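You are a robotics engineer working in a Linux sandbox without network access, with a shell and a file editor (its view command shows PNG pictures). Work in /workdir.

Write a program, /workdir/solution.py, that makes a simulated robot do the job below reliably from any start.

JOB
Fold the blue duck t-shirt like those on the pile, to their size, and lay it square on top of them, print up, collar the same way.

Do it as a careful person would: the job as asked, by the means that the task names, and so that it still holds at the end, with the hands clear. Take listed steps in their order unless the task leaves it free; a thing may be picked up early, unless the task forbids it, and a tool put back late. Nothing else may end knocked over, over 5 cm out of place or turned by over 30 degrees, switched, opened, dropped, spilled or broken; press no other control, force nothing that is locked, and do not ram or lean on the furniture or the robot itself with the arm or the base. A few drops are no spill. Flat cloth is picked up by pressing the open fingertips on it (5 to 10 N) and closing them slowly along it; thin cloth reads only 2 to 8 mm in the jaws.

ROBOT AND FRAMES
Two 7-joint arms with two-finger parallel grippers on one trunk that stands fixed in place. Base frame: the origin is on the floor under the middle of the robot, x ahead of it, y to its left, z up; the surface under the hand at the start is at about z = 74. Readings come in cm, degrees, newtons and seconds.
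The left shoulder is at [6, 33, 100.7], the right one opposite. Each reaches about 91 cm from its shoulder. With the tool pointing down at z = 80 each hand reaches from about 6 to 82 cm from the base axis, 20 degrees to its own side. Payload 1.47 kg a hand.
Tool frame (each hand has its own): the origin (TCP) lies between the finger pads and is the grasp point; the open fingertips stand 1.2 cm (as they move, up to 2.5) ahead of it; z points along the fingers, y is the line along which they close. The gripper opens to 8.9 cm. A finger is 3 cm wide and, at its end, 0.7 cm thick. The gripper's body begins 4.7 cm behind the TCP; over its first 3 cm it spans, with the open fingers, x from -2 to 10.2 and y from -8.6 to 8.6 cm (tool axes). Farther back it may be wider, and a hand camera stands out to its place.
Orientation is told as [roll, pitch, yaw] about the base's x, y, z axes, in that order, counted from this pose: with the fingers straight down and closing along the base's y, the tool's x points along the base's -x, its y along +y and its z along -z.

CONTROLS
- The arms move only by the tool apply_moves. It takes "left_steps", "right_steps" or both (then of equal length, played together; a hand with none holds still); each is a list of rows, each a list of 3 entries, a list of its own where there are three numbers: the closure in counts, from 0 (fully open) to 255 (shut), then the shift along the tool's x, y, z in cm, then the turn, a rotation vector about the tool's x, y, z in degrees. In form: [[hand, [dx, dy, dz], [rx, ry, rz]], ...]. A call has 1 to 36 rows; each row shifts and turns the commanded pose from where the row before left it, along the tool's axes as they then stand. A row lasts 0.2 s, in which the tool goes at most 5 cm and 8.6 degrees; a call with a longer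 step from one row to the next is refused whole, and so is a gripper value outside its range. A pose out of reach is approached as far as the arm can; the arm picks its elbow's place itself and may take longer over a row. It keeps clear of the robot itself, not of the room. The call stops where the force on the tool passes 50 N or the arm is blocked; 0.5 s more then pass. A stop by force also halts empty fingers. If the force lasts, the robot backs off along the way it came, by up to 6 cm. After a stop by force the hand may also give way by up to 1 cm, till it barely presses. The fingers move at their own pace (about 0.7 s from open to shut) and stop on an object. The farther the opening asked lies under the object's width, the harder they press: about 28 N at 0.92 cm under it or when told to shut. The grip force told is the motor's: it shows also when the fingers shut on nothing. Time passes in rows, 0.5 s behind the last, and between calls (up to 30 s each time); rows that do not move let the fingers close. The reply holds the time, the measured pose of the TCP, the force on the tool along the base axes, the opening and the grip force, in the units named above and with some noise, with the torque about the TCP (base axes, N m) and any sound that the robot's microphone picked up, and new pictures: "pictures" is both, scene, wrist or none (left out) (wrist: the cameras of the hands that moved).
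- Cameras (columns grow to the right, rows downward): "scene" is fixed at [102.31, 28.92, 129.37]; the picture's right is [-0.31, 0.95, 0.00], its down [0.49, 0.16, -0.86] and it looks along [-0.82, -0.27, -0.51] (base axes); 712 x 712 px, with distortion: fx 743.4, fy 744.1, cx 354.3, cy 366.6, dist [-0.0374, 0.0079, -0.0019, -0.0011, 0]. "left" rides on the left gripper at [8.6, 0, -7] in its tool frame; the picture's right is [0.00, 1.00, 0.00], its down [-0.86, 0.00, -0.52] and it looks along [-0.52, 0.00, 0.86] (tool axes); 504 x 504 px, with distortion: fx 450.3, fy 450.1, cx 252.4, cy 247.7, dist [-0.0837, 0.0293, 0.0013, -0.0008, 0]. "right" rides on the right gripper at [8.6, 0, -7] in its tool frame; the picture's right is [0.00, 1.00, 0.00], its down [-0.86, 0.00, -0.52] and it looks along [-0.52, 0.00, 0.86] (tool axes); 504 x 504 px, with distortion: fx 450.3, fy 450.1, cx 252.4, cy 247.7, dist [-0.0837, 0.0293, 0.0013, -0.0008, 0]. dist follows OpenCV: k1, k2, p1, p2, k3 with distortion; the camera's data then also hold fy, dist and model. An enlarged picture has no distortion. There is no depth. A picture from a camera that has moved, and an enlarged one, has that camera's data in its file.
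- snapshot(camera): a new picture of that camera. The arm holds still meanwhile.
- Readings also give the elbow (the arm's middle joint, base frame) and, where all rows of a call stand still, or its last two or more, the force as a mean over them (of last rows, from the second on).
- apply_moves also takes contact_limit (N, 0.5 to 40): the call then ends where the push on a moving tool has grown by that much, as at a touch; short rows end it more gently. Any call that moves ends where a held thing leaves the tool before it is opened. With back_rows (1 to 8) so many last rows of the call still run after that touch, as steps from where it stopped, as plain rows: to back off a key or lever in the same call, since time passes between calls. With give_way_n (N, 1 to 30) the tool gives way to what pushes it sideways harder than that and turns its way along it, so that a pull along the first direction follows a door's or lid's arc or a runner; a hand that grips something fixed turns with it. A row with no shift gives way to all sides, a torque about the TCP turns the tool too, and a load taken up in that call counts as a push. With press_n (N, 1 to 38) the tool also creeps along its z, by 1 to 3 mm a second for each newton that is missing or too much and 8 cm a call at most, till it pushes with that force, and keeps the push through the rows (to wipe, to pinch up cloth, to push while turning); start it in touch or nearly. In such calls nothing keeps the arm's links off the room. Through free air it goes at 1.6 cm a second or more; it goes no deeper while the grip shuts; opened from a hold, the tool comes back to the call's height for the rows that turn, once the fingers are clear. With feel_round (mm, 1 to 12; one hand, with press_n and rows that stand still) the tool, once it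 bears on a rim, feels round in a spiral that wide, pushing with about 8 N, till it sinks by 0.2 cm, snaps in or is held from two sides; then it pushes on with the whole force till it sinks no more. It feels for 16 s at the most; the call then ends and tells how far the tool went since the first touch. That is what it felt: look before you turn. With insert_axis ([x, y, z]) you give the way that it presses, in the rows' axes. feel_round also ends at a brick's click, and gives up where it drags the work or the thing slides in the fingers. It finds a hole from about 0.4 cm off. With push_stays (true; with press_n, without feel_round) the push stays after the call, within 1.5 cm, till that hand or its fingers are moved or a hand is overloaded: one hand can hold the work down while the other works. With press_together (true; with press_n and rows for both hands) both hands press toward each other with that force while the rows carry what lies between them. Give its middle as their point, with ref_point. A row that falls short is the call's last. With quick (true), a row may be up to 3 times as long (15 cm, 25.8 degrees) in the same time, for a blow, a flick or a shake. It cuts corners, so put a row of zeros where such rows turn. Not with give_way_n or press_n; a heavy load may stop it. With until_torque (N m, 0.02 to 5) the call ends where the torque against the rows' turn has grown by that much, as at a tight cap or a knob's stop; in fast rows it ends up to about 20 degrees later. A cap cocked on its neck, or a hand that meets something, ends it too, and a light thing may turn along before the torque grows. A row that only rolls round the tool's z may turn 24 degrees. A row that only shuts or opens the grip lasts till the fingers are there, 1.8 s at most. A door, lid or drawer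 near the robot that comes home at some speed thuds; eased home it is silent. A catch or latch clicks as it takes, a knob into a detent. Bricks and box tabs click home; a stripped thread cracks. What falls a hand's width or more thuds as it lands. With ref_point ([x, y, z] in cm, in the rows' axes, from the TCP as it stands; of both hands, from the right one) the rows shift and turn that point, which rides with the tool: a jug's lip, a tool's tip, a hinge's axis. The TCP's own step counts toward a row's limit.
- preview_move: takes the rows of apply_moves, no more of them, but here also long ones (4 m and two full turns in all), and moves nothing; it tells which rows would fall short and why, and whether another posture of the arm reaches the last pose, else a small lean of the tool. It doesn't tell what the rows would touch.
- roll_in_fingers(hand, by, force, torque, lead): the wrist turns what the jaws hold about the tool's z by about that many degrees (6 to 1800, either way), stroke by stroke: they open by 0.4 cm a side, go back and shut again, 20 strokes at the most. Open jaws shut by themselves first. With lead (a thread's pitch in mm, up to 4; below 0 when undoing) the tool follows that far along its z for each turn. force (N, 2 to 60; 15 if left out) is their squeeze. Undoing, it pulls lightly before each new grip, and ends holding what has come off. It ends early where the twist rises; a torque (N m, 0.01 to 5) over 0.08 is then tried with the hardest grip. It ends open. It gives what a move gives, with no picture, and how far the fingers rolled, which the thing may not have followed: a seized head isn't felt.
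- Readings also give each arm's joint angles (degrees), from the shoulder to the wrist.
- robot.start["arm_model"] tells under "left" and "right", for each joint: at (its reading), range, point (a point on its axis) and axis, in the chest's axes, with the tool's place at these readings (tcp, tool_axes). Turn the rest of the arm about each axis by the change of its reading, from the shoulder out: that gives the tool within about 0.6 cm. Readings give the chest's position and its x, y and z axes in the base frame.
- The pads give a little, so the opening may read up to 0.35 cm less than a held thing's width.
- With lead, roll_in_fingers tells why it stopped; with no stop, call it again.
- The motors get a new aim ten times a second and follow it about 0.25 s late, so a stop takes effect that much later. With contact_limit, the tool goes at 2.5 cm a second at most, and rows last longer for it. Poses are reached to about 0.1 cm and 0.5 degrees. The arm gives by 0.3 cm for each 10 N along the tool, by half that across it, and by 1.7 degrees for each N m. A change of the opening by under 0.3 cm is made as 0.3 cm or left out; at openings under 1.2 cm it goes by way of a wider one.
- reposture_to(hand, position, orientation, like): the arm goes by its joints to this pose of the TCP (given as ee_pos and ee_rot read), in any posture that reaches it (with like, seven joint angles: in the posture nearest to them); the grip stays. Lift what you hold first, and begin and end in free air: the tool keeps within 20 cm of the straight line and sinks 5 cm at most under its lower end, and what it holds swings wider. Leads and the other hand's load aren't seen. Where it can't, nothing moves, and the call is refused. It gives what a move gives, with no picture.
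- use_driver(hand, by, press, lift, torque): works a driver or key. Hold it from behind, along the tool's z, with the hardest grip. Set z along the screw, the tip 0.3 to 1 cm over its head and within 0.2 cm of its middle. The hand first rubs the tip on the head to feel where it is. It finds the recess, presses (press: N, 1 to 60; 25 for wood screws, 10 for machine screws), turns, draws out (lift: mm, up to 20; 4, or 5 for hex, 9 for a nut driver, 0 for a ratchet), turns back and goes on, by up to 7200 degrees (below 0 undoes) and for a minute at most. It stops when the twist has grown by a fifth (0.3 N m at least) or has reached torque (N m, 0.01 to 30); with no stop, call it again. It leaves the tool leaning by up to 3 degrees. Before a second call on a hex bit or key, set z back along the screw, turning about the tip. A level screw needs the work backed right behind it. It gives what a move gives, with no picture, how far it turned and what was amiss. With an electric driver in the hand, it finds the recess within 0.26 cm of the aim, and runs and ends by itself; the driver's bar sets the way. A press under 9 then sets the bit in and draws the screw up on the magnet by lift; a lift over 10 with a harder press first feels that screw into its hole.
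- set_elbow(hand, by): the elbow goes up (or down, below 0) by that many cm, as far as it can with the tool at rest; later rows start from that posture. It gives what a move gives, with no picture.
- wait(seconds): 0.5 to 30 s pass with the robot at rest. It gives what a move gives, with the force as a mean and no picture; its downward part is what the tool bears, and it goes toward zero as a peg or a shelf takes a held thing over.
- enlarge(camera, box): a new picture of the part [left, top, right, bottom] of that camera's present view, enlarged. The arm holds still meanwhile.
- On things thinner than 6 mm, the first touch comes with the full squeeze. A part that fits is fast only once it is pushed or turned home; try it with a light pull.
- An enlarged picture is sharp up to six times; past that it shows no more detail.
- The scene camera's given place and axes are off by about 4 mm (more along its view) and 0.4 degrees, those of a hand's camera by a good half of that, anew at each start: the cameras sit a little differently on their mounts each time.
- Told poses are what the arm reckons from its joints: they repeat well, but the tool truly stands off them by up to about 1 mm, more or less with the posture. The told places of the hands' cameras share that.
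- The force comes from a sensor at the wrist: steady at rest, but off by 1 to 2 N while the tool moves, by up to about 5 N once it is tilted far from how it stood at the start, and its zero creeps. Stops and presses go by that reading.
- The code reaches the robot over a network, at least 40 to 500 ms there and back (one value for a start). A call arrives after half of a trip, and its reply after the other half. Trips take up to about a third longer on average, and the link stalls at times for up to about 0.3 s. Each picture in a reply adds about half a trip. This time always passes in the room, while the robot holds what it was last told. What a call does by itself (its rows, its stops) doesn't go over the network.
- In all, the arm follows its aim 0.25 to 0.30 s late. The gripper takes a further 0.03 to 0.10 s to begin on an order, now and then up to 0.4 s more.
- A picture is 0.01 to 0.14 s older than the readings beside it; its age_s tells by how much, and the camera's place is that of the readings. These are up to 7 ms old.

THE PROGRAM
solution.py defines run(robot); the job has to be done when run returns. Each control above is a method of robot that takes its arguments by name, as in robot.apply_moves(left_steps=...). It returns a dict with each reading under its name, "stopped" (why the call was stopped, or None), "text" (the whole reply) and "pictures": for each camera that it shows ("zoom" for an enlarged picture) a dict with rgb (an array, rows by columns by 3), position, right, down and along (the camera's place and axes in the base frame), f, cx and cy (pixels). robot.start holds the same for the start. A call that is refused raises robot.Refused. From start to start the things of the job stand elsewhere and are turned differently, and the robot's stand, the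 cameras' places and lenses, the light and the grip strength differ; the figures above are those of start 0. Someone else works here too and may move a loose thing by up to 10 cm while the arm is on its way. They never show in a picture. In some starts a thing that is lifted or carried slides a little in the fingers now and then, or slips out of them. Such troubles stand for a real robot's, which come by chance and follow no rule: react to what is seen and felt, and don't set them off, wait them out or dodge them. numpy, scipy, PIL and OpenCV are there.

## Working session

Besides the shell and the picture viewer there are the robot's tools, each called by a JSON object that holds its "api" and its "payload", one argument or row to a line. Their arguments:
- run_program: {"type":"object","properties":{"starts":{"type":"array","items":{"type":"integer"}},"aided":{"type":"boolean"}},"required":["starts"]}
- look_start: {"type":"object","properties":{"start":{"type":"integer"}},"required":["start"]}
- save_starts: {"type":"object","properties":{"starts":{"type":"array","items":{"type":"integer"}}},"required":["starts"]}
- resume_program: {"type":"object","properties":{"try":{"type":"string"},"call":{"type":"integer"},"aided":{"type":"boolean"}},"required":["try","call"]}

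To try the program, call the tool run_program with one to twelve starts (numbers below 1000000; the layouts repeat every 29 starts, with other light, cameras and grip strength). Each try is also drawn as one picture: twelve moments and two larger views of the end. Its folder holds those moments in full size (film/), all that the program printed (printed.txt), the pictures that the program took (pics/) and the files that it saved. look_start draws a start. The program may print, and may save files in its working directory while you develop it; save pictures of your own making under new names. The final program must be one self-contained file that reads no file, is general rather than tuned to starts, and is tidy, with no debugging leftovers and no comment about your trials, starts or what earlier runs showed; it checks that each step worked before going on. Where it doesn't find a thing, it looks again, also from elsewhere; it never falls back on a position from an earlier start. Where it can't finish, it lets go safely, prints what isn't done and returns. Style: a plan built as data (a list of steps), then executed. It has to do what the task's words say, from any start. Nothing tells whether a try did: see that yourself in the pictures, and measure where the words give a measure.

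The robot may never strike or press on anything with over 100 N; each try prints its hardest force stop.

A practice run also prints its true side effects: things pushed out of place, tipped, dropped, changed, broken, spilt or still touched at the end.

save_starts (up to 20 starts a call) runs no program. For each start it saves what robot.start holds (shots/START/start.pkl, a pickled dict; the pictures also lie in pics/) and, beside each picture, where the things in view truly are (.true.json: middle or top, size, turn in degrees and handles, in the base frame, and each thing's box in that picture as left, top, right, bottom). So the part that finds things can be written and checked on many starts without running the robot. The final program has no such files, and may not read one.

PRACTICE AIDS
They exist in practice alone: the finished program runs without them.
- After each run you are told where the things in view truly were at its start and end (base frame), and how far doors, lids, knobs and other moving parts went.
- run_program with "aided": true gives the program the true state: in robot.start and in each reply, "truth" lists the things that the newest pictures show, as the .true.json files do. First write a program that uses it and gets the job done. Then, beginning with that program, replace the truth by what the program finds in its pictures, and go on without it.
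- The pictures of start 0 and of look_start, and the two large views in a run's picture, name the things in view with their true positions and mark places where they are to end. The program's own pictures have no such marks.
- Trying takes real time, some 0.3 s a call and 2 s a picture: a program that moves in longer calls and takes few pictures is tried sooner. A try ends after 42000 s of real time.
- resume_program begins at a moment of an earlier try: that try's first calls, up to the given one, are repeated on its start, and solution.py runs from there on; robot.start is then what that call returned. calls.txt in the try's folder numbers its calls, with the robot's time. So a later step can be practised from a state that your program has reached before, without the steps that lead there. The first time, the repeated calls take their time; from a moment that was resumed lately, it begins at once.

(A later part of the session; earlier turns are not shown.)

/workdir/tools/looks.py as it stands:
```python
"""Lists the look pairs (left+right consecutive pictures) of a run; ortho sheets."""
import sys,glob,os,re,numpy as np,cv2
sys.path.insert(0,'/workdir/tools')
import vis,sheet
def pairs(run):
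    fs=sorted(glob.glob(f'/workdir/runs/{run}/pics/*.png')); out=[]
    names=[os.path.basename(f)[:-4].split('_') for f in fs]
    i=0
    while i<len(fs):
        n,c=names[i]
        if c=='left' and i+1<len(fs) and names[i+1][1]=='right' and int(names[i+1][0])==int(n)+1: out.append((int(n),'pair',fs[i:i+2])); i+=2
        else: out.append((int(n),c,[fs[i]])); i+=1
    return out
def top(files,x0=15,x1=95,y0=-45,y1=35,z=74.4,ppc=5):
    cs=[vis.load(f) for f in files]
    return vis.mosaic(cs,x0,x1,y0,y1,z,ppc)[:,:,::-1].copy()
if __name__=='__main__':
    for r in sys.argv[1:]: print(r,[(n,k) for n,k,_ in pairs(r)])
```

```bash
cd /workdir; sed -n 1,380p dev/p3.py
```

```text
# ---------------------------------------------------------------- handling cloth

# Where the open fingertips are set down, and how far they draw along while they shut.
Spot = namedtuple('Spot', 'point yaw lean draw', defaults=(UPRIGHT, np.zeros(2)))
# A place of the fingertips while laying: cm along the way (the last is about 0), cm over the
# ground, degrees that the fingers trail, the longest row, and degrees that the collar's end lags.
Station = namedtuple('Station', 'along height trail step lag', defaults=(0, 4.8, 0))

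LAY_FLAT = [Station(-42, 38.5), Station(-11, 9, 15, 5.5), Station(0, 1.5, 25, 4.6)]
# The far side goes down on the way out; the way back lays the middle over it.
LAY_SIDES = [Station(3.2, 35), Station(-15.8, 15, lag=1.5), Station(-22.8, 8, 0, 3.5, 1.5),
             Station(-22.8, 8, lag=1.5), Station(-18.8, 12, lag=1.5), Station(-13.8, 13.5, lag=1.5),
             Station(-2.8, 4.5, 16), Station(0, 1.3, 20, 2.5)]
LAY_HALF = [Station(-19, 21), Station(-3, 4, 12), Station(0, 1.6, 15, 2.5)]
LAY_PACKET = [Station(-17.4, 26), Station(-17.4, 20), Station(-13.4, 15.5, 4, 3),
              Station(-3.4, 4.5, 20, 3), Station(0, 1.3, 24, 2.5)]
# The opened fingers brush on along the ground, which lays the pinched ridge flat.
SWEEP = [Station(0.3, 0.1), Station(1.2, 0.3), Station(4.5, 0.3, 0, 2), Station(5.5, 8)]


def pinch(spots, z, opening):
    """Legs that come from free air, set the open fingers on the cloth and shut them along it."""
    def at(part):
        return {hand: touching(spot.point + spot.draw * part / 5, z + 0.11 * (part % 2),
                               spot.yaw, leans[hand], opening * (1 - part / 5))
                for hand, spot in spots.items()}
    leans = {}
    for hand, spot in spots.items():
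        # Only a lean along the fingers' width keeps both of them on the cloth.
        share = towards(spot.yaw) @ outward(hand, spot.point)
        leans[hand] = lean_to_reach(hand, np.r_[spot.point, z + 3], spot.lean,
                                    towards(spot.yaw) * np.sign(share), 50 * abs(share))
    down = at(0)
    return [Leg({hand: hover(hand, pose, z + 20) for hand, pose in down.items()}),
            Leg(shifted(down, up=5), opening), Leg(shifted(down, up=1), step=4), Leg(down, rows=2),
            *[Leg(at(part), opening * (1 - part / 5)) for part in range(1, 6)]]


class Hold:
    """How the hands stand to the cloth they hold: a place, yaw and lean each, in its own frame."""

    def __init__(self, **grips):
        self.grips = grips

    def at(self, middle, angle, z, lean=UPRIGHT):
        axes, poses = frame(angle), {}
        for hand, (offset, yaw, own_lean) in self.grips.items():
            tips, wanted = np.r_[middle + offset @ axes, z], own_lean @ axes + lean
            if len(self.grips) == 1:
                # Cloth that hangs from one hand stays straight only under a forward lean.
                most = 70 * (axes[0] @ outward(hand, tips)) - wanted @ axes[0]
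                wanted = lean_to_reach(hand, tips, wanted, axes[0], max(most, 0))
            poses[hand] = tips_at(hand, tips, z, angle + yaw, wanted)
        return poses

    def lift(self, start, angle, ground, end, end_angle, z, step=8):
        """Legs that raise the cloth and take it to where it is to hang."""
        return [Leg(self.at(start + (end - start) * done, angle + (end_angle - angle) * done,
                            ground + (z - ground) * risen), step=step if done else 4.8)
                for done, risen in ((0, 0.35), (0.15, 0.8), (0.4, 1), (0.7, 1), (1, 1))]

    def lay(self, end, angle, way, ground, stations):
        """Legs that lower the hanging cloth along a way, let it go and rise into free air."""
        last = stations[-1]
        brush = [Station(s.along, s.height + last.height, last.trail, s.step) for s in SWEEP]
        side = way @ frame(angle)[1]
        legs = [Leg(self.at(end + way * s.along, angle - side * s.lag, ground + s.height,
                            -way * s.trail), 3.0 if i >= len(stations) else None, s.step)
                for i, s in enumerate(stations + brush)][1:]
        clear = {hand: hover(hand, pose, ground + 20) for hand, pose in legs[-1].poses.items()}
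        return legs + [Leg(clear)]

    def carry(self, start, angle, ground, end, end_angle, way, end_ground, stations, step=8):
        hang = end + way * stations[0].along
        return (self.lift(start, angle, ground, hang, end_angle, end_ground + stations[0].height, step),
                self.lay(end, end_angle, way, end_ground, stations))


def stretch(hand, points):
    """How far places lie outside the ring in which a hand works well on the table."""
    distance = norm(points - SHOULDER[hand][:2])
    return excess(distance, 66) + excess(40, distance)


def wrist_turn(hand, points, yaw):
    """How far from the middle of its range the wrist stands at a yaw."""
    return wrap(yaw - heading(points - SHOULDER[hand][:2]) - 180)


def easy_yaw(hand, start, yaw, end, turn):
    """Of a yaw and its opposite, the one that leaves the wrist most room before and after a turn."""
    return easy_yaws(hand, (start + end) / 2, yaw + turn / 2)[0] - turn / 2


# ---------------------------------------------------------------- the job

class Job:
    """The steps of the job and their checks."""

    CREASE = 8.2    # from the shirt's middle line to a side fold
    BITE = 2.6      # how much of the folded shirt goes between the fingers

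    def __init__(self, robot):
        self.arms = Arms(robot)
        self.table = 74.0
        self.front = self.left = None       # the table's edges
        self.tray = self.tray_home = None   # x, y and heading
        self.pile = self.pile_top = None
        self.place = self.heading = None    # where the shirt should be, and its collar's heading
        self.shirt = self.neck = self.hem = self.box = None
        self.spreads = 0                    # since the shirt was last shaken out

    # -- the room to work in

    @property
    def right(self):
        return self.tray[1] + TRAY_SIZE[0] / 2

    def floor(self, points):
        return self.table + TRAY_HEIGHT * (points[..., 1] < self.right + 3)

    def on_pile(self, place):
        return norm(place - self.pile.middle) < 14

    def in_tray(self, place):
        return norm(place - self.tray[:2]) < 14

    def ground(self, place):
        return self.pile_top if self.on_pile(place) else self.table

    def overhang(self, points):
        """For each place: how far it lies over the front edge, and beyond the room's sides."""
        return (excess(self.front + 1, points[..., 0]),
                excess(points[..., 1], self.left - 1) + excess(self.right + 3, points[..., 1]))

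    def grid(self, near, far, spacing=4):
        """Places on the free part of the table."""
        return np.array(list(product(np.arange(self.front + near, self.front + far, spacing),
                                     np.arange(self.right + 10, self.left - 8, spacing))))

    def rest(self, hand):
        return {hand: tips_at(hand, [36, 42 * SIDE[hand]], self.table + 36)}

    # -- looking

    def pictures(self, place, height):
        """Pictures of a place from above, by each hand that is near enough."""
        hands = HANDS if place[1] > -40 else ['right']
        poses = self.rest('left')
        for hand in hands:
            point = place + [-6, 15 * SIDE[hand] * (len(hands) - 1)]
            poses[hand] = view_pose(hand, point, self.table + height, np.r_[place, self.table])
        self.arms.settle(poses)
        self.arms.go([Leg(poses, OPEN)])
        return [self.arms.picture(hand) for hand in hands]

    def look(self, height=50, thickness=0.4):
        """Finds the shirt; where it is not wholly in view, looks again, then elsewhere."""
        places = [self.place, np.array([self.front + 25, self.left - 35]), self.tray[:2],
                  self.pile.middle]
        for attempt in range(6):
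            pictures = self.pictures(places[0], max(height, 58) if attempt else height)
            self.shirt = find_cloth(pictures, places[0], self.ground(places[0]) + thickness)
            if self.shirt is None:
                places = places[1:] + places[:1]
                continue
            self.place = places[0] = self.shirt.middle
            log('look', self.place, 'area', round(self.shirt.area), 'duck', len(self.shirt.duck) // PPC ** 2, self.shirt.whole)  # dev
            if self.shirt.whole or attempt:
                return
        raise Setback('the shirt is not in view')

    def survey(self):
        """Finds the table's edges, the tray with the shirt, and the pile."""
        for y in (0, -25, 20):
            middle = np.array([52.0, y])
            poses = {hand: view_pose(hand, middle + [-10, 19 * SIDE[hand]], self.table + 61,
                                     np.r_[middle + [0, 15 * SIDE[hand]], self.table])
                     for hand in HANDS}
            self.arms.settle(poses)
            pictures = [self.arms.picture(hand) for hand in HANDS]
            shirt = find_cloth(pictures, middle, self.table + 4)
            if shirt is not None:
                break
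        else:
            raise Setback('the shirt is not in view')
        self.place = shirt.middle
        self.tray = find_tray(pictures, shirt.middle, self.table + TRAY_HEIGHT)
        self.front, self.left = find_edges(pictures, shirt.middle, self.table)
        log('edges', self.front, self.left)  # dev
        for offset in (-80, -55, -105):
            if self.find_pile(shirt.middle + [0, offset]):
                return
        raise Setback('the pile is not in view')

    def find_pile(self, near):
        """Measures the top shirt of the pile; its print lies toward the fold, off the collar."""
        z, pictures = self.table + 4, []
        for offset, height in (([-5, 15], 54), ([0, 16], 36), ([-12, -8], 36)):
            self.arms.settle({'right': view_pose('right', near + offset, self.table + height,
                                                 np.r_[near, z])})
            pictures.append(self.arms.picture('right'))
            top = find_cloth(pictures[-1:], near, z, 'green')
            if top is None or len(top.duck) < 25 * PPC ** 2:
                return False
            near = top.middle
        z = find_height(pictures[1:], near, z, 'green')
        top = find_cloth(pictures[1:], near, z, 'green')
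        self.pile = find_box(top, heading(top.middle - top.duck.mean(0)))
        self.pile_top = z + 0.45    # the rim of a folded shirt is higher than its print
        log('pile', float(z), *self.pile[:4], round(self.pile.bulge, 2), round(self.pile.fill, 2))  # dev
        return top.whole

    # -- the tray

    def slide_tray(self, goal):
        """Takes the tray by its right wall and slides it; gives the place that it came from."""
        arms, rim = self.arms, self.table + TRAY_HEIGHT

        def grip(tray, yaw):
            wall = tray[:2] + towards(tray[2]) * (TRAY_SIZE[0] / 2 - 0.2)
            return {'right': np.r_[wall, rim - 0.8, yaw, UPRIGHT]}
        for _ in range(3):
            pictures = self.pictures(self.tray[:2], 56)
            self.tray = find_tray(pictures, self.tray[:2], rim)
            start = grip(self.tray, self.tray[2] - 90)
            arms.settle({**self.rest('left'), 'right': hover('right', start['right'], rim + 16)})
            arms.go([Leg(shifted(start, up=5), 4.8)])
            arms.go([Leg(start)], contact_limit=8)
            if not arms.reply['stopped']:
                arms.go([Leg(start, 0.0)])
            if arms.holding() and norm(arms.reply['right_wrist_force'][:2]) < 15:
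                break
            arms.go([Leg({'right': arms.aim['right']}, 4.8), Leg(shifted(start, up=16))])
        else:
            raise Setback('the fingers did not get the wall of the tray')
        origin, end = self.tray, grip(goal, goal[2] - 90)
        arms.go([Leg(shifted(start, up=0.3)), Leg(shifted(end, up=0.3)), Leg(end), Leg(end, 4.8),
                 Leg(shifted(end, up=8)), Leg({'right': hover('right', end['right'], rim + 16)})])
        self.tray = find_tray(self.pictures(goal[:2], 48), goal[:2], rim)
        return origin

    def park_tray(self):
        goal = np.array([max(min(self.tray[0], 57), self.front + 16),
                         max(self.pile.middle[1] + 31, -60), -90])
        origin = self.slide_tray(goal)
        if self.tray_home is None:
            self.tray_home = origin
        self.place = self.tray[:2]
        if norm(self.tray[:2] - goal[:2]) > 4:
            raise Setback('the tray did not come along')

    def return_tray(self):
        self.slide_tray(self.tray_home)
        if (norm(self.tray[:2] - self.tray_home[:2]) > 2.5
                or abs(wrap(self.tray[2] - self.tray_home[2], 180)) > 10):
            raise Setback('the tray is not back in its place')

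    # -- from a heap to a flat shirt

    def corner(self):
        """A hand and a spot at a corner of the shirt that stands far out and is easy to reach."""
        outline, middle = self.shirt.outline, self.shirt.middle
        costs = (5 * excess(self.front + 1, outline[:, 0]) + 5 * excess(outline[:, 1], self.left - 1)
                 - norm(outline - middle))
        costs = np.array([costs + excess(abs(norm(outline - SHOULDER[hand][:2]) - 49), 17)
                          - SIDE[hand] * (0.25 * outline[:, 1] + 5) for hand in HANDS])
        hand, index = np.unravel_index(costs.argmin(), costs.shape)
        hand, near = HANDS[hand], outline[norm(outline - outline[index]) < 8]
        tip, inward = find_tip(near, unit(outline[index] - middle))
        yaw = heading(inward) if radius(hand, tip) < 66 else heading(outward(hand, tip))
        return hand, Spot(tip + 2.8 * inward, easy_yaws(hand, tip, yaw)[0])

    def grab(self):
        """Takes a heap in the tray by its middle, else the shirt by a corner; gives the hand."""
        arms = self.arms
        for depth in (4.8, 2.5, 0.6):
            self.look(46, 6 if self.in_tray(self.place) else 0.6)
            if self.in_tray(self.place):
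                hand, z = 'right', self.table + depth
                spot = Spot(self.place, easy_yaws(hand, self.place, 0)[0])
            else:
                (hand, spot), z = self.corner(), self.ground(self.place) + 0.1
            log('grab', hand, spot.point, float(spot.yaw))  # dev
            legs = pinch({hand: spot}, z, 6.5)
            arms.settle({**self.rest(OTHER[hand]), **legs[0].poses})
            arms.go(legs[1:4] + [Leg(legs[3].poses, 0.0)] if self.in_tray(self.place) else legs[1:])
            if arms.holding():
                return hand
            arms.go([legs[1], legs[0]])
        raise Setback('the fingers did not get the shirt')

    def lay_rope(self, hand):
        """Hangs the shirt from one hand and lowers it stretched out toward that hand's side.

        Gives a picture of it by the other hand."""
        arms, other, side = self.arms, OTHER[hand], SIDE[hand]
        x = np.clip(self.front + 22, 48, 56)
        end = (max(self.right + 10, -32) if hand == 'right'
               else np.clip(self.right + 50, 22, self.left + 3))
        start = end - side * 46
        here = arms.aim[hand]
        yaw = np.clip(here[3], -250, 250)
        point = here[:2] + np.clip([x - 3, start] - here[:2], -6, 6)
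        point -= outward(hand, point) * excess(radius(hand, point), 66)
        wait = {other: tips_at(other, [36, side * min(side * start - 32, -42)], self.table + 40)}
        view = view_pose(other, np.array([x - 8, start - 3 * side]), self.table + 46,
                         np.array([x, start + 14 * side, self.table]))
        arms.go([Leg({hand: tips_at(hand, point, self.table + 44, yaw), **wait}, step=9),
                 Leg({hand: tips_at(hand, [x - 3, start], self.table + 53, yaw)}, step=8),
                 Leg({other: wait[other]}, OPEN, rows=4)])
        arms.check_hold([hand])
        self.place = np.array([x, (start + end) / 2])
        arms.go([Leg({hand: tips_at(hand, [x, end], self.table + 14, yaw), other: view}, step=8)],
                pictures='wrist')
        arms.check_hold([hand])
        return arms.reply['pictures'][other]

    def take_tip(self, hand, picture):
        """Pinches the end of the rope that lies farthest from the other hand, if there is room."""
        arms, way = self.arms, np.array([0, SIDE[hand]])
        view = arms.aim[hand]
        for depth in (2.6, 3.6):
            rope = find_cloth([picture], self.place, self.table + 0.5)
            if rope is None:
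                return False
            tip, inward = find_tip(rope.outline, way)
            log('tip', hand, tip, inward)  # dev
            if (tip - arms.aim[OTHER[hand]][:2]) @ way < 13 or radius(hand, tip) > 80:
                return False
            yaw = np.clip(270 * SIDE[hand] + wrap(heading(inward) - heading(-way)), -285, 285)
            legs = pinch({hand: Spot(tip + inward * depth, yaw)}, self.table + 0.05, 5.5)
            arms.go([legs[1]._replace(step=12)])
            arms.go(legs[2:])
            if hand in arms.holding():
                return True
            arms.go([legs[1], Leg({hand: view}, OPEN, 12)])
            picture = arms.picture(hand)
        return False

    def shake_out(self):
        """Passes the shirt from end to end till it hangs by a sleeve and the far corner of the
        hem, which no other two places lie as far apart as."""
        arms, hand, self.spreads = self.arms, None, 0
        for enough in (39.5, 39.5, 39.5, 39.5, 30, 30, 30):
            hand = hand or self.grab()
            if self.take_tip(OTHER[hand], self.lay_rope(hand)):
                span = norm(arms.aim['left'][:3] - arms.aim['right'][:3])
                log('span', float(span))  # dev
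                if span > enough:
                    return self.lay_across(span, OTHER[hand])
                arms.go([Leg({hand: arms.aim[hand]}, 5.0, rows=2)])
                hand = OTHER[hand]
            else:
                self.place, hand = arms.aim[hand][:2] - [0, 6 * SIDE[hand]], None
                self.open_and_rise()
        raise Setback('the shirt did not open out')

    def lay_across(self, span, last):
        """Lays down the shirt that hangs between the hands. It is drawn on a little, toward the
        hand that took hold last, so that an edge that has rolled under comes out."""
        arms = self.arms
        hold = Hold(**{hand: (np.array([0, side * (span + 1) / 2]), 270 * side, UPRIGHT)
                       for hand, side in SIDE.items()})
        end = np.array([max(self.front + 2, 36), np.clip(-5, self.right + 26, self.left - 24)])
        down = end + [min(47 - end[0], 6), -4 * SIDE[last]]
        arms.go([Leg(hold.at(down + [22, 0], 0, self.table + 33.5), step=8),
                 Leg(hold.at(down + [30, 0], 0, self.table + 33.5), rows=3)])
        arms.check_hold(HANDS)
        self.place, laid = end + [14, 0], hold.at(end, 0, self.table + 2.5)
        apart = {hand: hover(hand, pose, self.table + 20) for hand, pose in laid.items()}
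        arms.go([Leg(hold.at(down, 0, self.table + 3.5), step=6), Leg(laid, step=4),
                 Leg(shifted(laid, up=0.2), 5.4, rows=2), Leg(apart, step=8)])
        self.look()

    def shoulder(self, side, reach):
        """A place on a shoulder's edge, the edge's outward normal, and how far out it lies."""
        outline, corner = self.shirt.outline, self.neck.ends[side > 0]
        for out in np.arange(reach, 3.9, -0.5):
            count = int(out / STRIDE)
```

```bash
cd /workdir; sed -n 380,720p dev/p3.py
```

```text
            count = int(out / STRIDE)
            edge = outline[(corner + side * np.arange(6, count + 7)) % len(outline)]
            if np.ptp(edge @ towards(heading(edge[-1] - edge[0]) + 90)) < 0.9:
                break
        return edge[-7], heading(side * (edge[-1] - edge[-13])) - 90, out

    def spread(self):
        """Lifts the shirt by its shoulders and lays it out flat, turned over if need be.

        Where the side of the print or a shoulder is in doubt, the collar is laid toward the
        robot, so that the shoulders can be taken again."""
        self.spreads += 1
        if self.spreads > 4:
            raise DeadEnd('laying it out again does not help')
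        flat = self.shirt.area > 1080
        print_shows = len(self.shirt.duck) > (15 if flat else 1.5) * PPC ** 2
        sure = flat or print_shows and self.neck.misfit < 2
        edges = {side: self.shoulder(side, 9.5 if flat else 7.5 if sure else 6) for side in (-1, 1)}
        (right, _, right_out), (left, _, left_out) = edges.values()
        span = NECK_WIDTH + 0.89 * (right_out + left_out) - 2
        angle = heading(left - right) - 90
        start = (left + right) / 2 - 2.2 * towards(angle)
        log('shoulders', left, right, edges[1][1:], edges[-1][1:], 'span', float(span), 'sure', sure, 'print', print_shows)  # dev

        def build(left_side, turn, flip, end, wrists):
            spots, grips = {}, {}
            for hand, wrist in zip(HANDS, wrists):
                side = left_side * SIDE[hand]
                point, normal, _ = edges[side]
                slope = wrap(normal - angle)
                yaw = easy_yaws(hand, (point + end) / 2, angle + 90 + (turn + slope) / 2)[wrist]
                yaw -= (turn + slope) / 2
                spots[hand] = Spot(point - 1.2 * towards(normal), yaw + slope,
                                   draw=-1.4 * towards(normal))
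                grips[hand] = np.array([0, side * span / 2]), yaw - angle, np.array([0, -side * 16])
            return (pinch(spots, self.table + 0.05, 4.0),
                    *Hold(**grips).carry(start, angle, self.table, end, angle + turn,
                                         towards(angle + turn + flip), self.table, LAY_FLAT))
        options, ends = [], self.grid(4, 56)
        for left_side, slant in product((1, -1), range(-60, 61, 15)):
            abreast = 90 - 90 * left_side
            crossed = wrap(angle - abreast)
            if abs(crossed) > 115:
                continue
            flip = 180 * (not print_shows) if sure else 180 - abreast
            axes = frame(abreast + slant + flip)

            def at(up, across):
                return ends + np.array([up, across]) @ axes
            # The sides are folded best with the shirt at a slant, its collar to the left.
            costs = (excess(abs(crossed), 60) / 10 + excess(30, abs(slant)) / 8
                     + abs(slant - (45 if abreast == flip else -45)) / 15)
            for hand in HANDS:
                across = left_side * SIDE[hand] * span / 2 * (-1 if flip else 1)
                costs = costs + 0.5 * stretch(hand, at(4, across)) + 0.2 * stretch(hand, at(-42, across))
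                costs += excess(self.right + 10, at(5, across)[:, 1])
            for side in (-1, 1):
                for point, weight in ((at(-38, 16 * side), 0.4), (at(-10, 22 * side), 0.3),
                                      (at(3, 8 * side), 3)):
                    over, beyond = self.overhang(point)
                    costs += weight * over + 0.03 * over ** 2 + beyond
                costs += self.overhang(at(-42, 16 * side))[1]
            costs += np.min([3 * self.overhang(at(-40, 11 * side))[0]
                             + 0.3 * stretch(hand, at(-36, 8 * side))
                             + 0.3 * stretch(OTHER[hand], at(1, 8 * side))
                             for side, hand in product((-1, 1), HANDS)], 0)
            options += [(costs[i] + sum(wrists), left_side, slant - crossed, flip, ends[i], wrists)
                        for i in np.argsort(costs)[:16] for wrists in product((0, 1), repeat=2)]
        choice = self.arms.choose(options, build, self.floor)
        self.heading = angle + choice[1] + choice[2]
        self.perform(build(*choice), choice[3] - 17 * towards(self.heading))
        self.look(54)

    # -- folding

    def perform(self, stages, place):
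        """Pinches, lifts and lays, checking the hold in between."""
        arms, (take, lift, lay) = self.arms, stages
        arms.settle(take[0].poses)
        arms.go(take[1:])
        arms.check_hold(take[0].poses)
        self.place = place
        arms.go(lift + [lift[-1]])
        arms.check_hold(take[0].poses)
        self.arms.picture('scene')  # dev
        arms.go(lay)

    def fold_sides(self):
        """Lifts the shirt along one side fold, so that this side hangs under; laying it down
        out and back puts the other side under too."""
        axes = frame(heading(self.neck.middle - self.hem.mean(0)))
        creases = {side: (self.neck.middle + np.array([-3, side * self.CREASE]) @ axes,
                          self.hem.mean(0) + side * self.CREASE * unit(self.hem[1] - self.hem[0])
                          + 2 * axes[0]) for side in (-1, 1)}

        def build(side, upper, end_angle, middle):
            top, bottom = creases[side]
            angle = 90 * SIDE[upper] + wrap(heading(top - bottom) - 90 * SIDE[upper])
            half = max(norm(top - bottom), BODY_LENGTH - 5.2) / 2 + 0.25
            way = towards(end_angle + 90 * side)
            end = middle + way * (self.CREASE - 2.2)
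            spots, grips = {}, {}
            for hand, point, along in ((upper, top, half), (OTHER[upper], bottom, -half)):
                yaw = easy_yaw(hand, point, angle, end + along * towards(end_angle), end_angle - angle)
                spots[hand] = Spot(point, yaw)
                grips[hand] = np.array([along, 0]), yaw - angle, UPRIGHT
            return (pinch(spots, self.table + 0.05, 5.0),
                    *Hold(**grips).carry((top + bottom) / 2, angle, self.table, end, end_angle, way,
                                         self.table, LAY_SIDES))
        options, middles = [], self.grid(11, 44, 3)
        for side, end_angle in product((-1, 1), (-39, -32, -25, 25, 32, 39, 75, 80, 85)):
            top, bottom = creases[side]
            upper = 'left' if end_angle > 0 else 'right'
            crossed = abs(wrap(heading(top - bottom) - 90 * SIDE[upper]))
            if crossed > 115 or min(top[0], bottom[0]) < self.front + 2:
                continue

            def at(up, across):
                return middles + np.array([up, across * side]) @ frame(end_angle)
            costs = (excess(crossed, 60) / 10 + 0.4 * stretch(upper, top)
                     + 0.4 * stretch(OTHER[upper], bottom) + excess(35, abs(end_angle)) / 5)
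            for hand, up in ((upper, 19), (OTHER[upper], -19)):
                costs = costs + 0.5 * stretch(hand, at(up, 10)) + 0.3 * stretch(hand, at(up, -17))
                costs += 0.5 * excess(norm(middles - SHOULDER[hand][:2]), 62)
                costs += sum(sum(self.overhang(at(up * 1.15, across))) for across in (-9, 9))
                costs += 0.5 * self.overhang(at(up, -24))[1]
                costs += excess(abs(wrist_turn(hand, at(0, 6 * side * SIDE[hand]),
                                               end_angle - 90 * SIDE[hand])), 152) / 2
            costs += abs(wrap(end_angle - heading(top - bottom))) / 60 + (upper == 'right')
            options += [(costs[i], side, upper, end_angle, middles[i]) for i in np.argsort(costs)[:12]]
        choice = self.arms.choose(options, build, self.floor)
        self.heading = choice[2]
        self.perform(build(*choice), choice[3])
        self.look(46, 0.8)

    def fold_half(self):
        """Lifts the strip across its middle and lays it down with the collar's half on top."""
        box = self.box
        start = box.middle + towards(box.heading) * (box.length / 2 - max(box.length / 2 + 0.3, 21.5))
        half = box.width / 2 - 2.2

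        def build(end_angle, end):
            spots, grips = {}, {}
            for hand, side in SIDE.items():
                offset, lean = np.array([0, side * half]), np.array([0, -side * 16])
                point = start + offset @ frame(box.heading)
                yaw = (heading(outward(hand, point)) + 180 * side
                       + wrist_turn(hand, point, box.heading - 90 * side))
                spots[hand] = Spot(point, yaw, lean @ frame(box.heading))
                grips[hand] = offset, yaw - box.heading, lean
            return (pinch(spots, self.table + 0.15, 6.0),
                    *Hold(**grips).carry(start, box.heading, self.table, end, end_angle,
                                         -towards(end_angle), self.table, LAY_HALF, 4.8))
        options, ends = [], self.grid(6, 44, 3)
        for end_angle in box.heading + np.arange(-60, 61, 10):
            reach = ends - SHOULDER['right'][:2]
            costs = (0.3 * abs(norm(reach) - 60) + excess(abs(end_angle - heading(reach)), 40) / 20
                     + abs(end_angle - box.heading) / 20 + 0.1 * norm(ends - start)
                     + excess(heading(reach) - end_angle, 35) / 4)
            for hand in HANDS:
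                costs += 0.3 * stretch(hand, ends + 19 * towards(end_angle))
            for corner in product((-6, 20), (-10, 10)):
                costs += sum(self.overhang(ends + np.array(corner) @ frame(end_angle)))
            options += [(costs[i], end_angle, ends[i]) for i in np.argsort(costs)[:12]]
        choice = self.arms.choose(options, build, self.floor)
        self.heading = choice[0]
        self.perform(build(*choice), choice[1] + 9 * towards(self.heading))
        self.look(40, 1.2)

    def stack(self):
        """Takes the folded shirt by the middle of its fold and lays it on the pile."""
        box, axes, ground = self.box, frame(self.box.heading), self.ground(self.box.middle)
        self.arms.settle(self.rest('left'))
        if not self.on_pile(box.middle) and not self.find_pile(self.pile.middle):
            raise Setback('the pile is not in view')
        fold = box.middle - axes[0] * box.length / 2
        end_angle = box.heading + wrap(self.pile.heading - box.heading)
        end = self.pile.middle + towards(end_angle) * (self.BITE - box.length / 2)

        def build(yaw, tilt, draw):
            spot = Spot(fold + 1.6 * axes[0], box.heading + yaw, np.array([12, -tilt]) @ axes,
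                        1.8 * axes[0])
            if self.variant & 1: spot = spot._replace(lean=np.array([26, -tilt]) @ axes)  # dev
            hold = Hold(right=(np.zeros(2), yaw, np.array([0, -tilt])))
            up = [Leg(hold.at(fold + along * axes[0], box.heading, ground + height, trail * axes[0]),
                      step=3) for along, height, trail in ((7, 6, 14), (16, 23, 0))]
            stations = [s._replace(along=s.along - draw * (s.along < 0)) for s in LAY_PACKET]
            lift, lay = hold.carry(fold + 16 * axes[0], box.heading, ground + 23, end, end_angle,
                                   -towards(end_angle), self.pile_top, stations, 4.8)
            z = ground + (0.3 if self.on_pile(box.middle) else 0.05)
            return pinch({'right': spot}, z, 5.0), up + lift[1:], lay
        options = [(tilt / 6 + (yaw > -200) + 3 - draw, yaw, tilt, draw)
                   for yaw, tilt, draw in product((-270, -90), range(0, 37, 6), (0, 3))]
        if self.variant & 2: options = [o for o in options if o[3] == 0]  # dev
        choice = self.arms.choose(options, build, self.floor)
        self.heading = end_angle
        self.perform(build(*choice), self.pile.middle)
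        self.look(40, 1.2)
        self.arms.robot.enlarge(camera='right', box=[120, 120, 384, 384])  # dev
        for off, h in (([-24, 0], 16), ([-4, 30], 16)):  # dev
            self.arms.settle({'right': view_pose('right', self.pile.middle + off, self.table + h + 6, np.r_[self.pile.middle, self.pile_top])})  # dev
            self.arms.picture('right')  # dev

    # -- checks on the last look

    def neck_shows(self):
        self.neck = find_neck(self.shirt)
        log('neck', *self.neck[:3])  # dev
        return self.shirt.area > 600 and self.neck.misfit < (11 if self.shirt.area > 740 else 6)

    def lies_flat(self):
        if not self.neck_shows():
            return False
        self.hem = find_hem(self.shirt, self.neck, self.front)
        return self.hem is not None and len(self.shirt.duck) > 40 * PPC ** 2

    def is_folded(self, length, slack):
        """Whether the shirt is a full rectangle of the pile's width, with the print on top."""
        box = self.box = find_box(self.shirt, self.heading)
        neck = find_neck(self.shirt, shoulders=False)  # dev
        axes = frame(box.heading)  # dev
        log('box', *box[:4], 'bulge', float(box.bulge), 'fill', round(box.fill, 2), 'notch', float(neck.misfit), None if neck.middle is None else axes @ (neck.middle - box.middle), 'duck', axes @ (self.shirt.duck.mean(0) - box.middle) if len(self.shirt.duck) else None)  # dev
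        return (abs(box.width - self.pile.width) < TOLERANCE + slack
                and abs(box.length - length) < TOLERANCE + slack and box.bulge < 1.5 + slack
                and box.fill > 0.88 - 0.04 * slack and len(self.shirt.duck) > 53 * PPC ** 2)

    def collar_in_middle(self):
        neck = find_neck(self.shirt, shoulders=False)
        place = self.box.middle + towards(self.box.heading) * self.box.length / 2
        return neck.misfit < 6 and norm(neck.middle - place) < TOLERANCE

    def is_strip(self):
        return self.is_folded(BODY_LENGTH + 0.5, 1.0)

    def is_packet(self):
        return self.is_folded(self.pile.length, 1.0) and self.collar_in_middle()

    def is_stacked(self):
        """Whether the shirt is still neatly folded, with its corners at those of the pile."""
        if not (self.is_folded(self.pile.length, 0) and self.collar_in_middle()):
            return False
        corners = [box.middle + np.array(list(product((-0.5, 0.5), repeat=2)))
                   * [box.length, box.width] @ frame(box.heading) for box in (self.box, self.pile)]
        misses = (corners[0] - corners[1]) @ frame(self.pile.heading).T
        log('stacked', frame(self.pile.heading) @ (self.box.middle - self.pile.middle), float(wrap(self.box.heading - self.pile.heading)), misses)  # dev
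        return abs(misses).max() < TOLERANCE - 0.3

    # -- when something went wrong

    def open_and_rise(self, hands=HANDS):
        here = {hand: self.arms.aim[hand] for hand in hands}
        self.arms.go([Leg(here, 5.0, rows=2), Leg(shifted(here, up=2)),
                      Leg({hand: hover(hand, pose, max(pose[2], self.table + 22))
                           for hand, pose in here.items()})])

    def let_go(self):
        """Sets down on the table whatever the hands hold, and takes them into free air."""
        arms, failures = self.arms, (Setback, self.arms.robot.Refused)
        holders = arms.holding()
        if len(holders) == 1:
            with suppress(*failures):
                self.open_and_rise([OTHER[holders[0]]])
                arms.settle(self.rest(OTHER[holders[0]]))
        if any(arms.aim[hand][2] > self.table + 10 for hand in holders):
            high = {hand: arms.aim[hand] for hand in holders}
            middle = np.mean([pose[:2] for pose in high.values()], 0)
            self.place = np.clip(middle, [self.front + 14, self.right + 20], [64, self.left - 20])
            shift, top = self.place - middle, max(*(pose[2] for pose in high.values()), self.table + 30)
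            with suppress(*failures):
                arms.go([Leg({hand: tips_at(hand, pose[:2] + shift * done, z, pose[3])
                              for hand, pose in high.items()})
                         for done, z in ((0, top), (1, top), (1, self.table + 7))])
        with suppress(*failures):
            arms.go([Leg(dict(arms.aim), 5.0, rows=2)])
        with suppress(*failures):
            self.open_and_rise()


# Each step has so many tries. Where the check of a step fails, the work goes on behind the last
# step whose check still holds.
Step = namedtuple('Step', 'name action check tries')
PLAN = [
    Step('find the shirt and the pile', Job.survey, None, 2),
    Step('slide the tray aside', Job.park_tray, None, 3),
    Step('shake the shirt out', Job.shake_out, Job.neck_shows, 5),
    Step('lay it flat, print up', Job.spread, Job.lies_flat, 12),
    Step('fold the sides under', Job.fold_sides, Job.is_strip, 5),
    Step('fold it in half', Job.fold_half, Job.is_packet, 4),
    Step('lay it on the pile', Job.stack, Job.is_stacked, 5),
    Step('slide the tray back', Job.return_tray, None, 3),
]


def attempt(job, index):
    """Does one step of the plan; gives the index of the step that is due after it."""
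    step, failures = PLAN[index], (Setback, job.arms.robot.Refused)
    log('STEP', step.name, 't', job.arms.reply['time'], 'real', round(time.time() - T0))  # dev
    try:
        step.action(job)
    except DeadEnd as why:
        print('%s: %s' % (step.name, why))
        log('SETBACK', why)  # dev
        index -= 2
    except failures as why:
        print('%s: %s' % (step.name, why))
        log('SETBACK', why)  # dev
        job.let_go()
        if step.check is None:
            return index
        job.shirt = None
        with suppress(*failures):
            job.look()
    while PLAN[index].check and not (job.shirt and PLAN[index].check(job)):
        index -= 1
    return index + 1


def run(robot):
    job = Job(robot)
    job.variant = int(abs(robot.start['pictures']['scene']['f']) * 10) % 4  # dev
    log('variant', job.variant)  # dev
    index, tries = 0, [step.tries for step in PLAN]
    while index < len(PLAN) and all(tries[index:]):
        if time.time() - T0 > {2: 8000, 3: 10000, 4: 10500, 5: 11000, 6: 11500}.get(index, 1e9): break  # dev
        tries[index] -= 1
        index = attempt(job, index)
    undone = [step.name for step in PLAN[index:]]
    if len(undone) > 1 and job.tray_home is not None and job.on_pile(job.place):
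        undone = undone[:-1] if attempt(job, len(PLAN) - 1) == len(PLAN) else undone
    if undone:
        print('Not done: ' + '; '.join(undone))
```

```bash
cd /workdir; ls runs | tail -30; cat tools/states.py; grep -h "^look\|^neck\|^span\|^STEP\|SETBACK\|^grab" runs/019_start33/log.txt runs/019_start36/log.txt | cut -c1-150
```

```text
017_start0
017_start16
017_start2
017_start20
017_start3
017_start5
018_start0
018_start1
018_start10
018_start11
018_start13
018_start16
018_start2
018_start20
018_start3
018_start5
018_start6
018_start8
019_start33
019_start36
019_start38
019_start41
019_start43
019_start44
019_start46
019_start47
019_start50
019_start51
019_start56
019_start57
"""Sheet of all two-camera looks at the shirt in the given runs. usage: states.py out cols run..."""
import sys; sys.path[:0]=['/workdir/tools','/workdir']
import looks,sheet,vis,numpy as np,solution as S
def states(run):
    out=[];last=-99
    for n,k,f in looks.pairs(run):
        if k!='pair' or n<45: continue
        dup=n-last<=7; last=n
        if dup: continue
        c=S.find_cloth([vis.load(x) for x in f],np.array([55.,0]),74.5)
        if c: out.append((n,f,c))
    return out
if __name__=='__main__':
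    ims=[];labs=[]
    for r in sys.argv[3:]:
        for n,f,c in states(r):
            if c.area<450 or 630<c.area<720 and len(c.duck)>3000: continue
            x,y=c.middle
            ims.append(looks.top(f,x-32,x+32,y-32,y+32,ppc=4.2)); labs.append(f'{r[9:]}:{n} {c.area:.0f} {S.find_neck(c).misfit:.1f}')
    sheet.sheet(ims,sys.argv[1],int(sys.argv[2]),268,labs)
STEP find the shirt and the pile t 0.0 real 0
STEP slide the tray aside t 16.8 real 86
STEP shake the shirt out t 45.4 real 717
look [53.9, -56.9] area 244 duck 0 True
grab right [53.9, -56.9] -180.0
span 22.7
span 42.2
look [43.7, -6.5] area 625 duck 0 True
neck 13.9 [51.9, 1.0] 31.7
STEP shake the shirt out t 105.8 real 3460
look [43.6, -6.5] area 619 duck 0 True
grab left [36.5, 17.1] 103.4
span 40.9
look [41.5, -3.6] area 527 duck 0 True
neck 3.0 [47.9, 6.1] 24.5
STEP shake the shirt out t 156.8 real 5147
look [41.4, -3.5] area 522 duck 0 True
grab left [39.5, 20.8] 96.6
span 41.4
look [43.3, 0.0] area 629 duck 0 True
neck 2.5 [50.2, 11.3] 36.9
STEP lay it flat, print up t 204.9 real 6499
look [48.8, -11.4] area 891 duck 0 True
neck 10.7 [43.8, -27.0] -128.6
neck 10.7 [43.8, -27.0] -128.6
STEP lay it flat, print up t 235.0 real 7154
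look [50.5, -8.9] area 1189 duck 0 True
neck 1.0 [40.8, -27.3] -119.6
neck 1.0 [40.8, -27.3] -119.6
STEP lay it flat, print up t 263.6 real 7622
look [58.5, -9.5] area 1291 duck 65 True
neck inf None None
neck inf None None
STEP find the shirt and the pile t 0.0 real 0
STEP slide the tray aside t 14.8 real 73
STEP shake the shirt out t 39.9 real 667
look [47.4, -41.3] area 247 duck 0 True
grab right [47.4, -41.3] -180.0
span 19.7
span 36.1
span 39.1
span 40.0
look [42.1, 0.6] area 496 duck 0 True
neck inf None None
STEP shake the shirt out t 124.2 real 4967
look [42.1, 0.5] area 494 duck 0 True
grab left [35.8, 18.3] 109.9
span 39.9
look [39.2, 2.6] area 510 duck 0 True
neck 40.5 [36.8, -20.9] -19.8
STEP shake the shirt out t 166.1 real 6361
look [39.2, 2.5] area 505 duck 0 True
grab left [34.7, 20.0] 110.6
span 34.5
span 44.3
SETBACK a move was stopped: stopped in row 9 (right hand): the force on the tool passed its limit at 69 N (the readings are from after the stop); the 
look [45.0, -4.3] area 507 duck 0 True
neck 5.5 [53.6, 4.2] 21.4
```

```bash
cd /workdir; python tools/states.py tmp/st.png 6 runs/019_start33 runs/019_start36 runs/019_start43 runs/019_start47 2>&1 | tail -3
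```

```text
    return _nx.concatenate(arrs, 0, dtype=dtype, casting=casting)
           ~~~~~~~~~~~~~~~^^^^^^^^^^^^^^^^^^^^^^^^^^^^^^^^^^^^^^^
ValueError: need at least one array to concatenate
```

```bash
cd /workdir; python tools/states.py tmp/st.png 6 runs/019_start33 2>&1 | tail -12; cat tools/looks.py; ls runs/019_start33 runs/019_start33/pics | head -40
```

```text
Traceback (most recent call last):
  File "/workdir/tools/states.py", line 20, in <module>
    sheet.sheet(ims,sys.argv[1],int(sys.argv[2]),268,labs)
    ~~~~~~~~~~~^^^^^^^^^^^^^^^^^^^^^^^^^^^^^^^^^^^^^^^^^^^
  File "/workdir/tools/sheet.py", line 13, in sheet
    cv2.imwrite(out,np.vstack([np.hstack(ims[i:i+cols]) for i in range(0,len(ims),cols)]))
                    ~~~~~~~~~^^^^^^^^^^^^^^^^^^^^^^^^^^^^^^^^^^^^^^^^^^^^^^^^^^^^^^^^^^^^
ValueError: need at least one array to concatenate
"""Lists the look pairs (left+right consecutive pictures) of a run; ortho sheets."""
import sys,glob,os,re,numpy as np,cv2
sys.path.insert(0,'/workdir/tools')
import vis,sheet
def pairs(run):
    fs=sorted(glob.glob(f'/workdir/runs/{run}/pics/*.png')); out=[]
    names=[os.path.basename(f)[:-4].split('_') for f in fs]
    i=0
    while i<len(fs):
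        n,c=names[i]
        if c=='left' and i+1<len(fs) and names[i+1][1]=='right' and int(names[i+1][0])==int(n)+1: out.append((int(n),'pair',fs[i:i+2])); i+=2
        else: out.append((int(n),c,[fs[i]])); i+=1
    return out
def top(files,x0=15,x1=95,y0=-45,y1=35,z=74.4,ppc=5):
    cs=[vis.load(f) for f in files]
    return vis.mosaic(cs,x0,x1,y0,y1,z,ppc)[:,:,::-1].copy()
if __name__=='__main__':
    for r in sys.argv[1:]: print(r,[(n,k) for n,k,_ in pairs(r)])
runs/019_start33:
calls.txt
film
film.png
log.txt
pics
printed.txt
solution.py

runs/019_start33/pics:
000_left.json
000_left.png
000_right.json
000_right.png
000_scene.json
000_scene.png
004_left.json
004_left.png
005_right.json
005_right.png
007_right.json
007_right.png
010_right.json
010_right.png
012_right.json
012_right.png
017_left.json
017_left.png
018_right.json
018_right.png
032_right.json
032_right.png
036_right.json
036_right.png
043_left.json
043_left.png
043_right.json
043_right.png
051_left.json
051_left.png
```

```bash
cd /workdir; python tools/states.py tmp/st.png 6 019_start33 019_start36 019_start43 019_start47 019_start41 019_start44 2>&1 | tail -3
```

```text
(no output)
```

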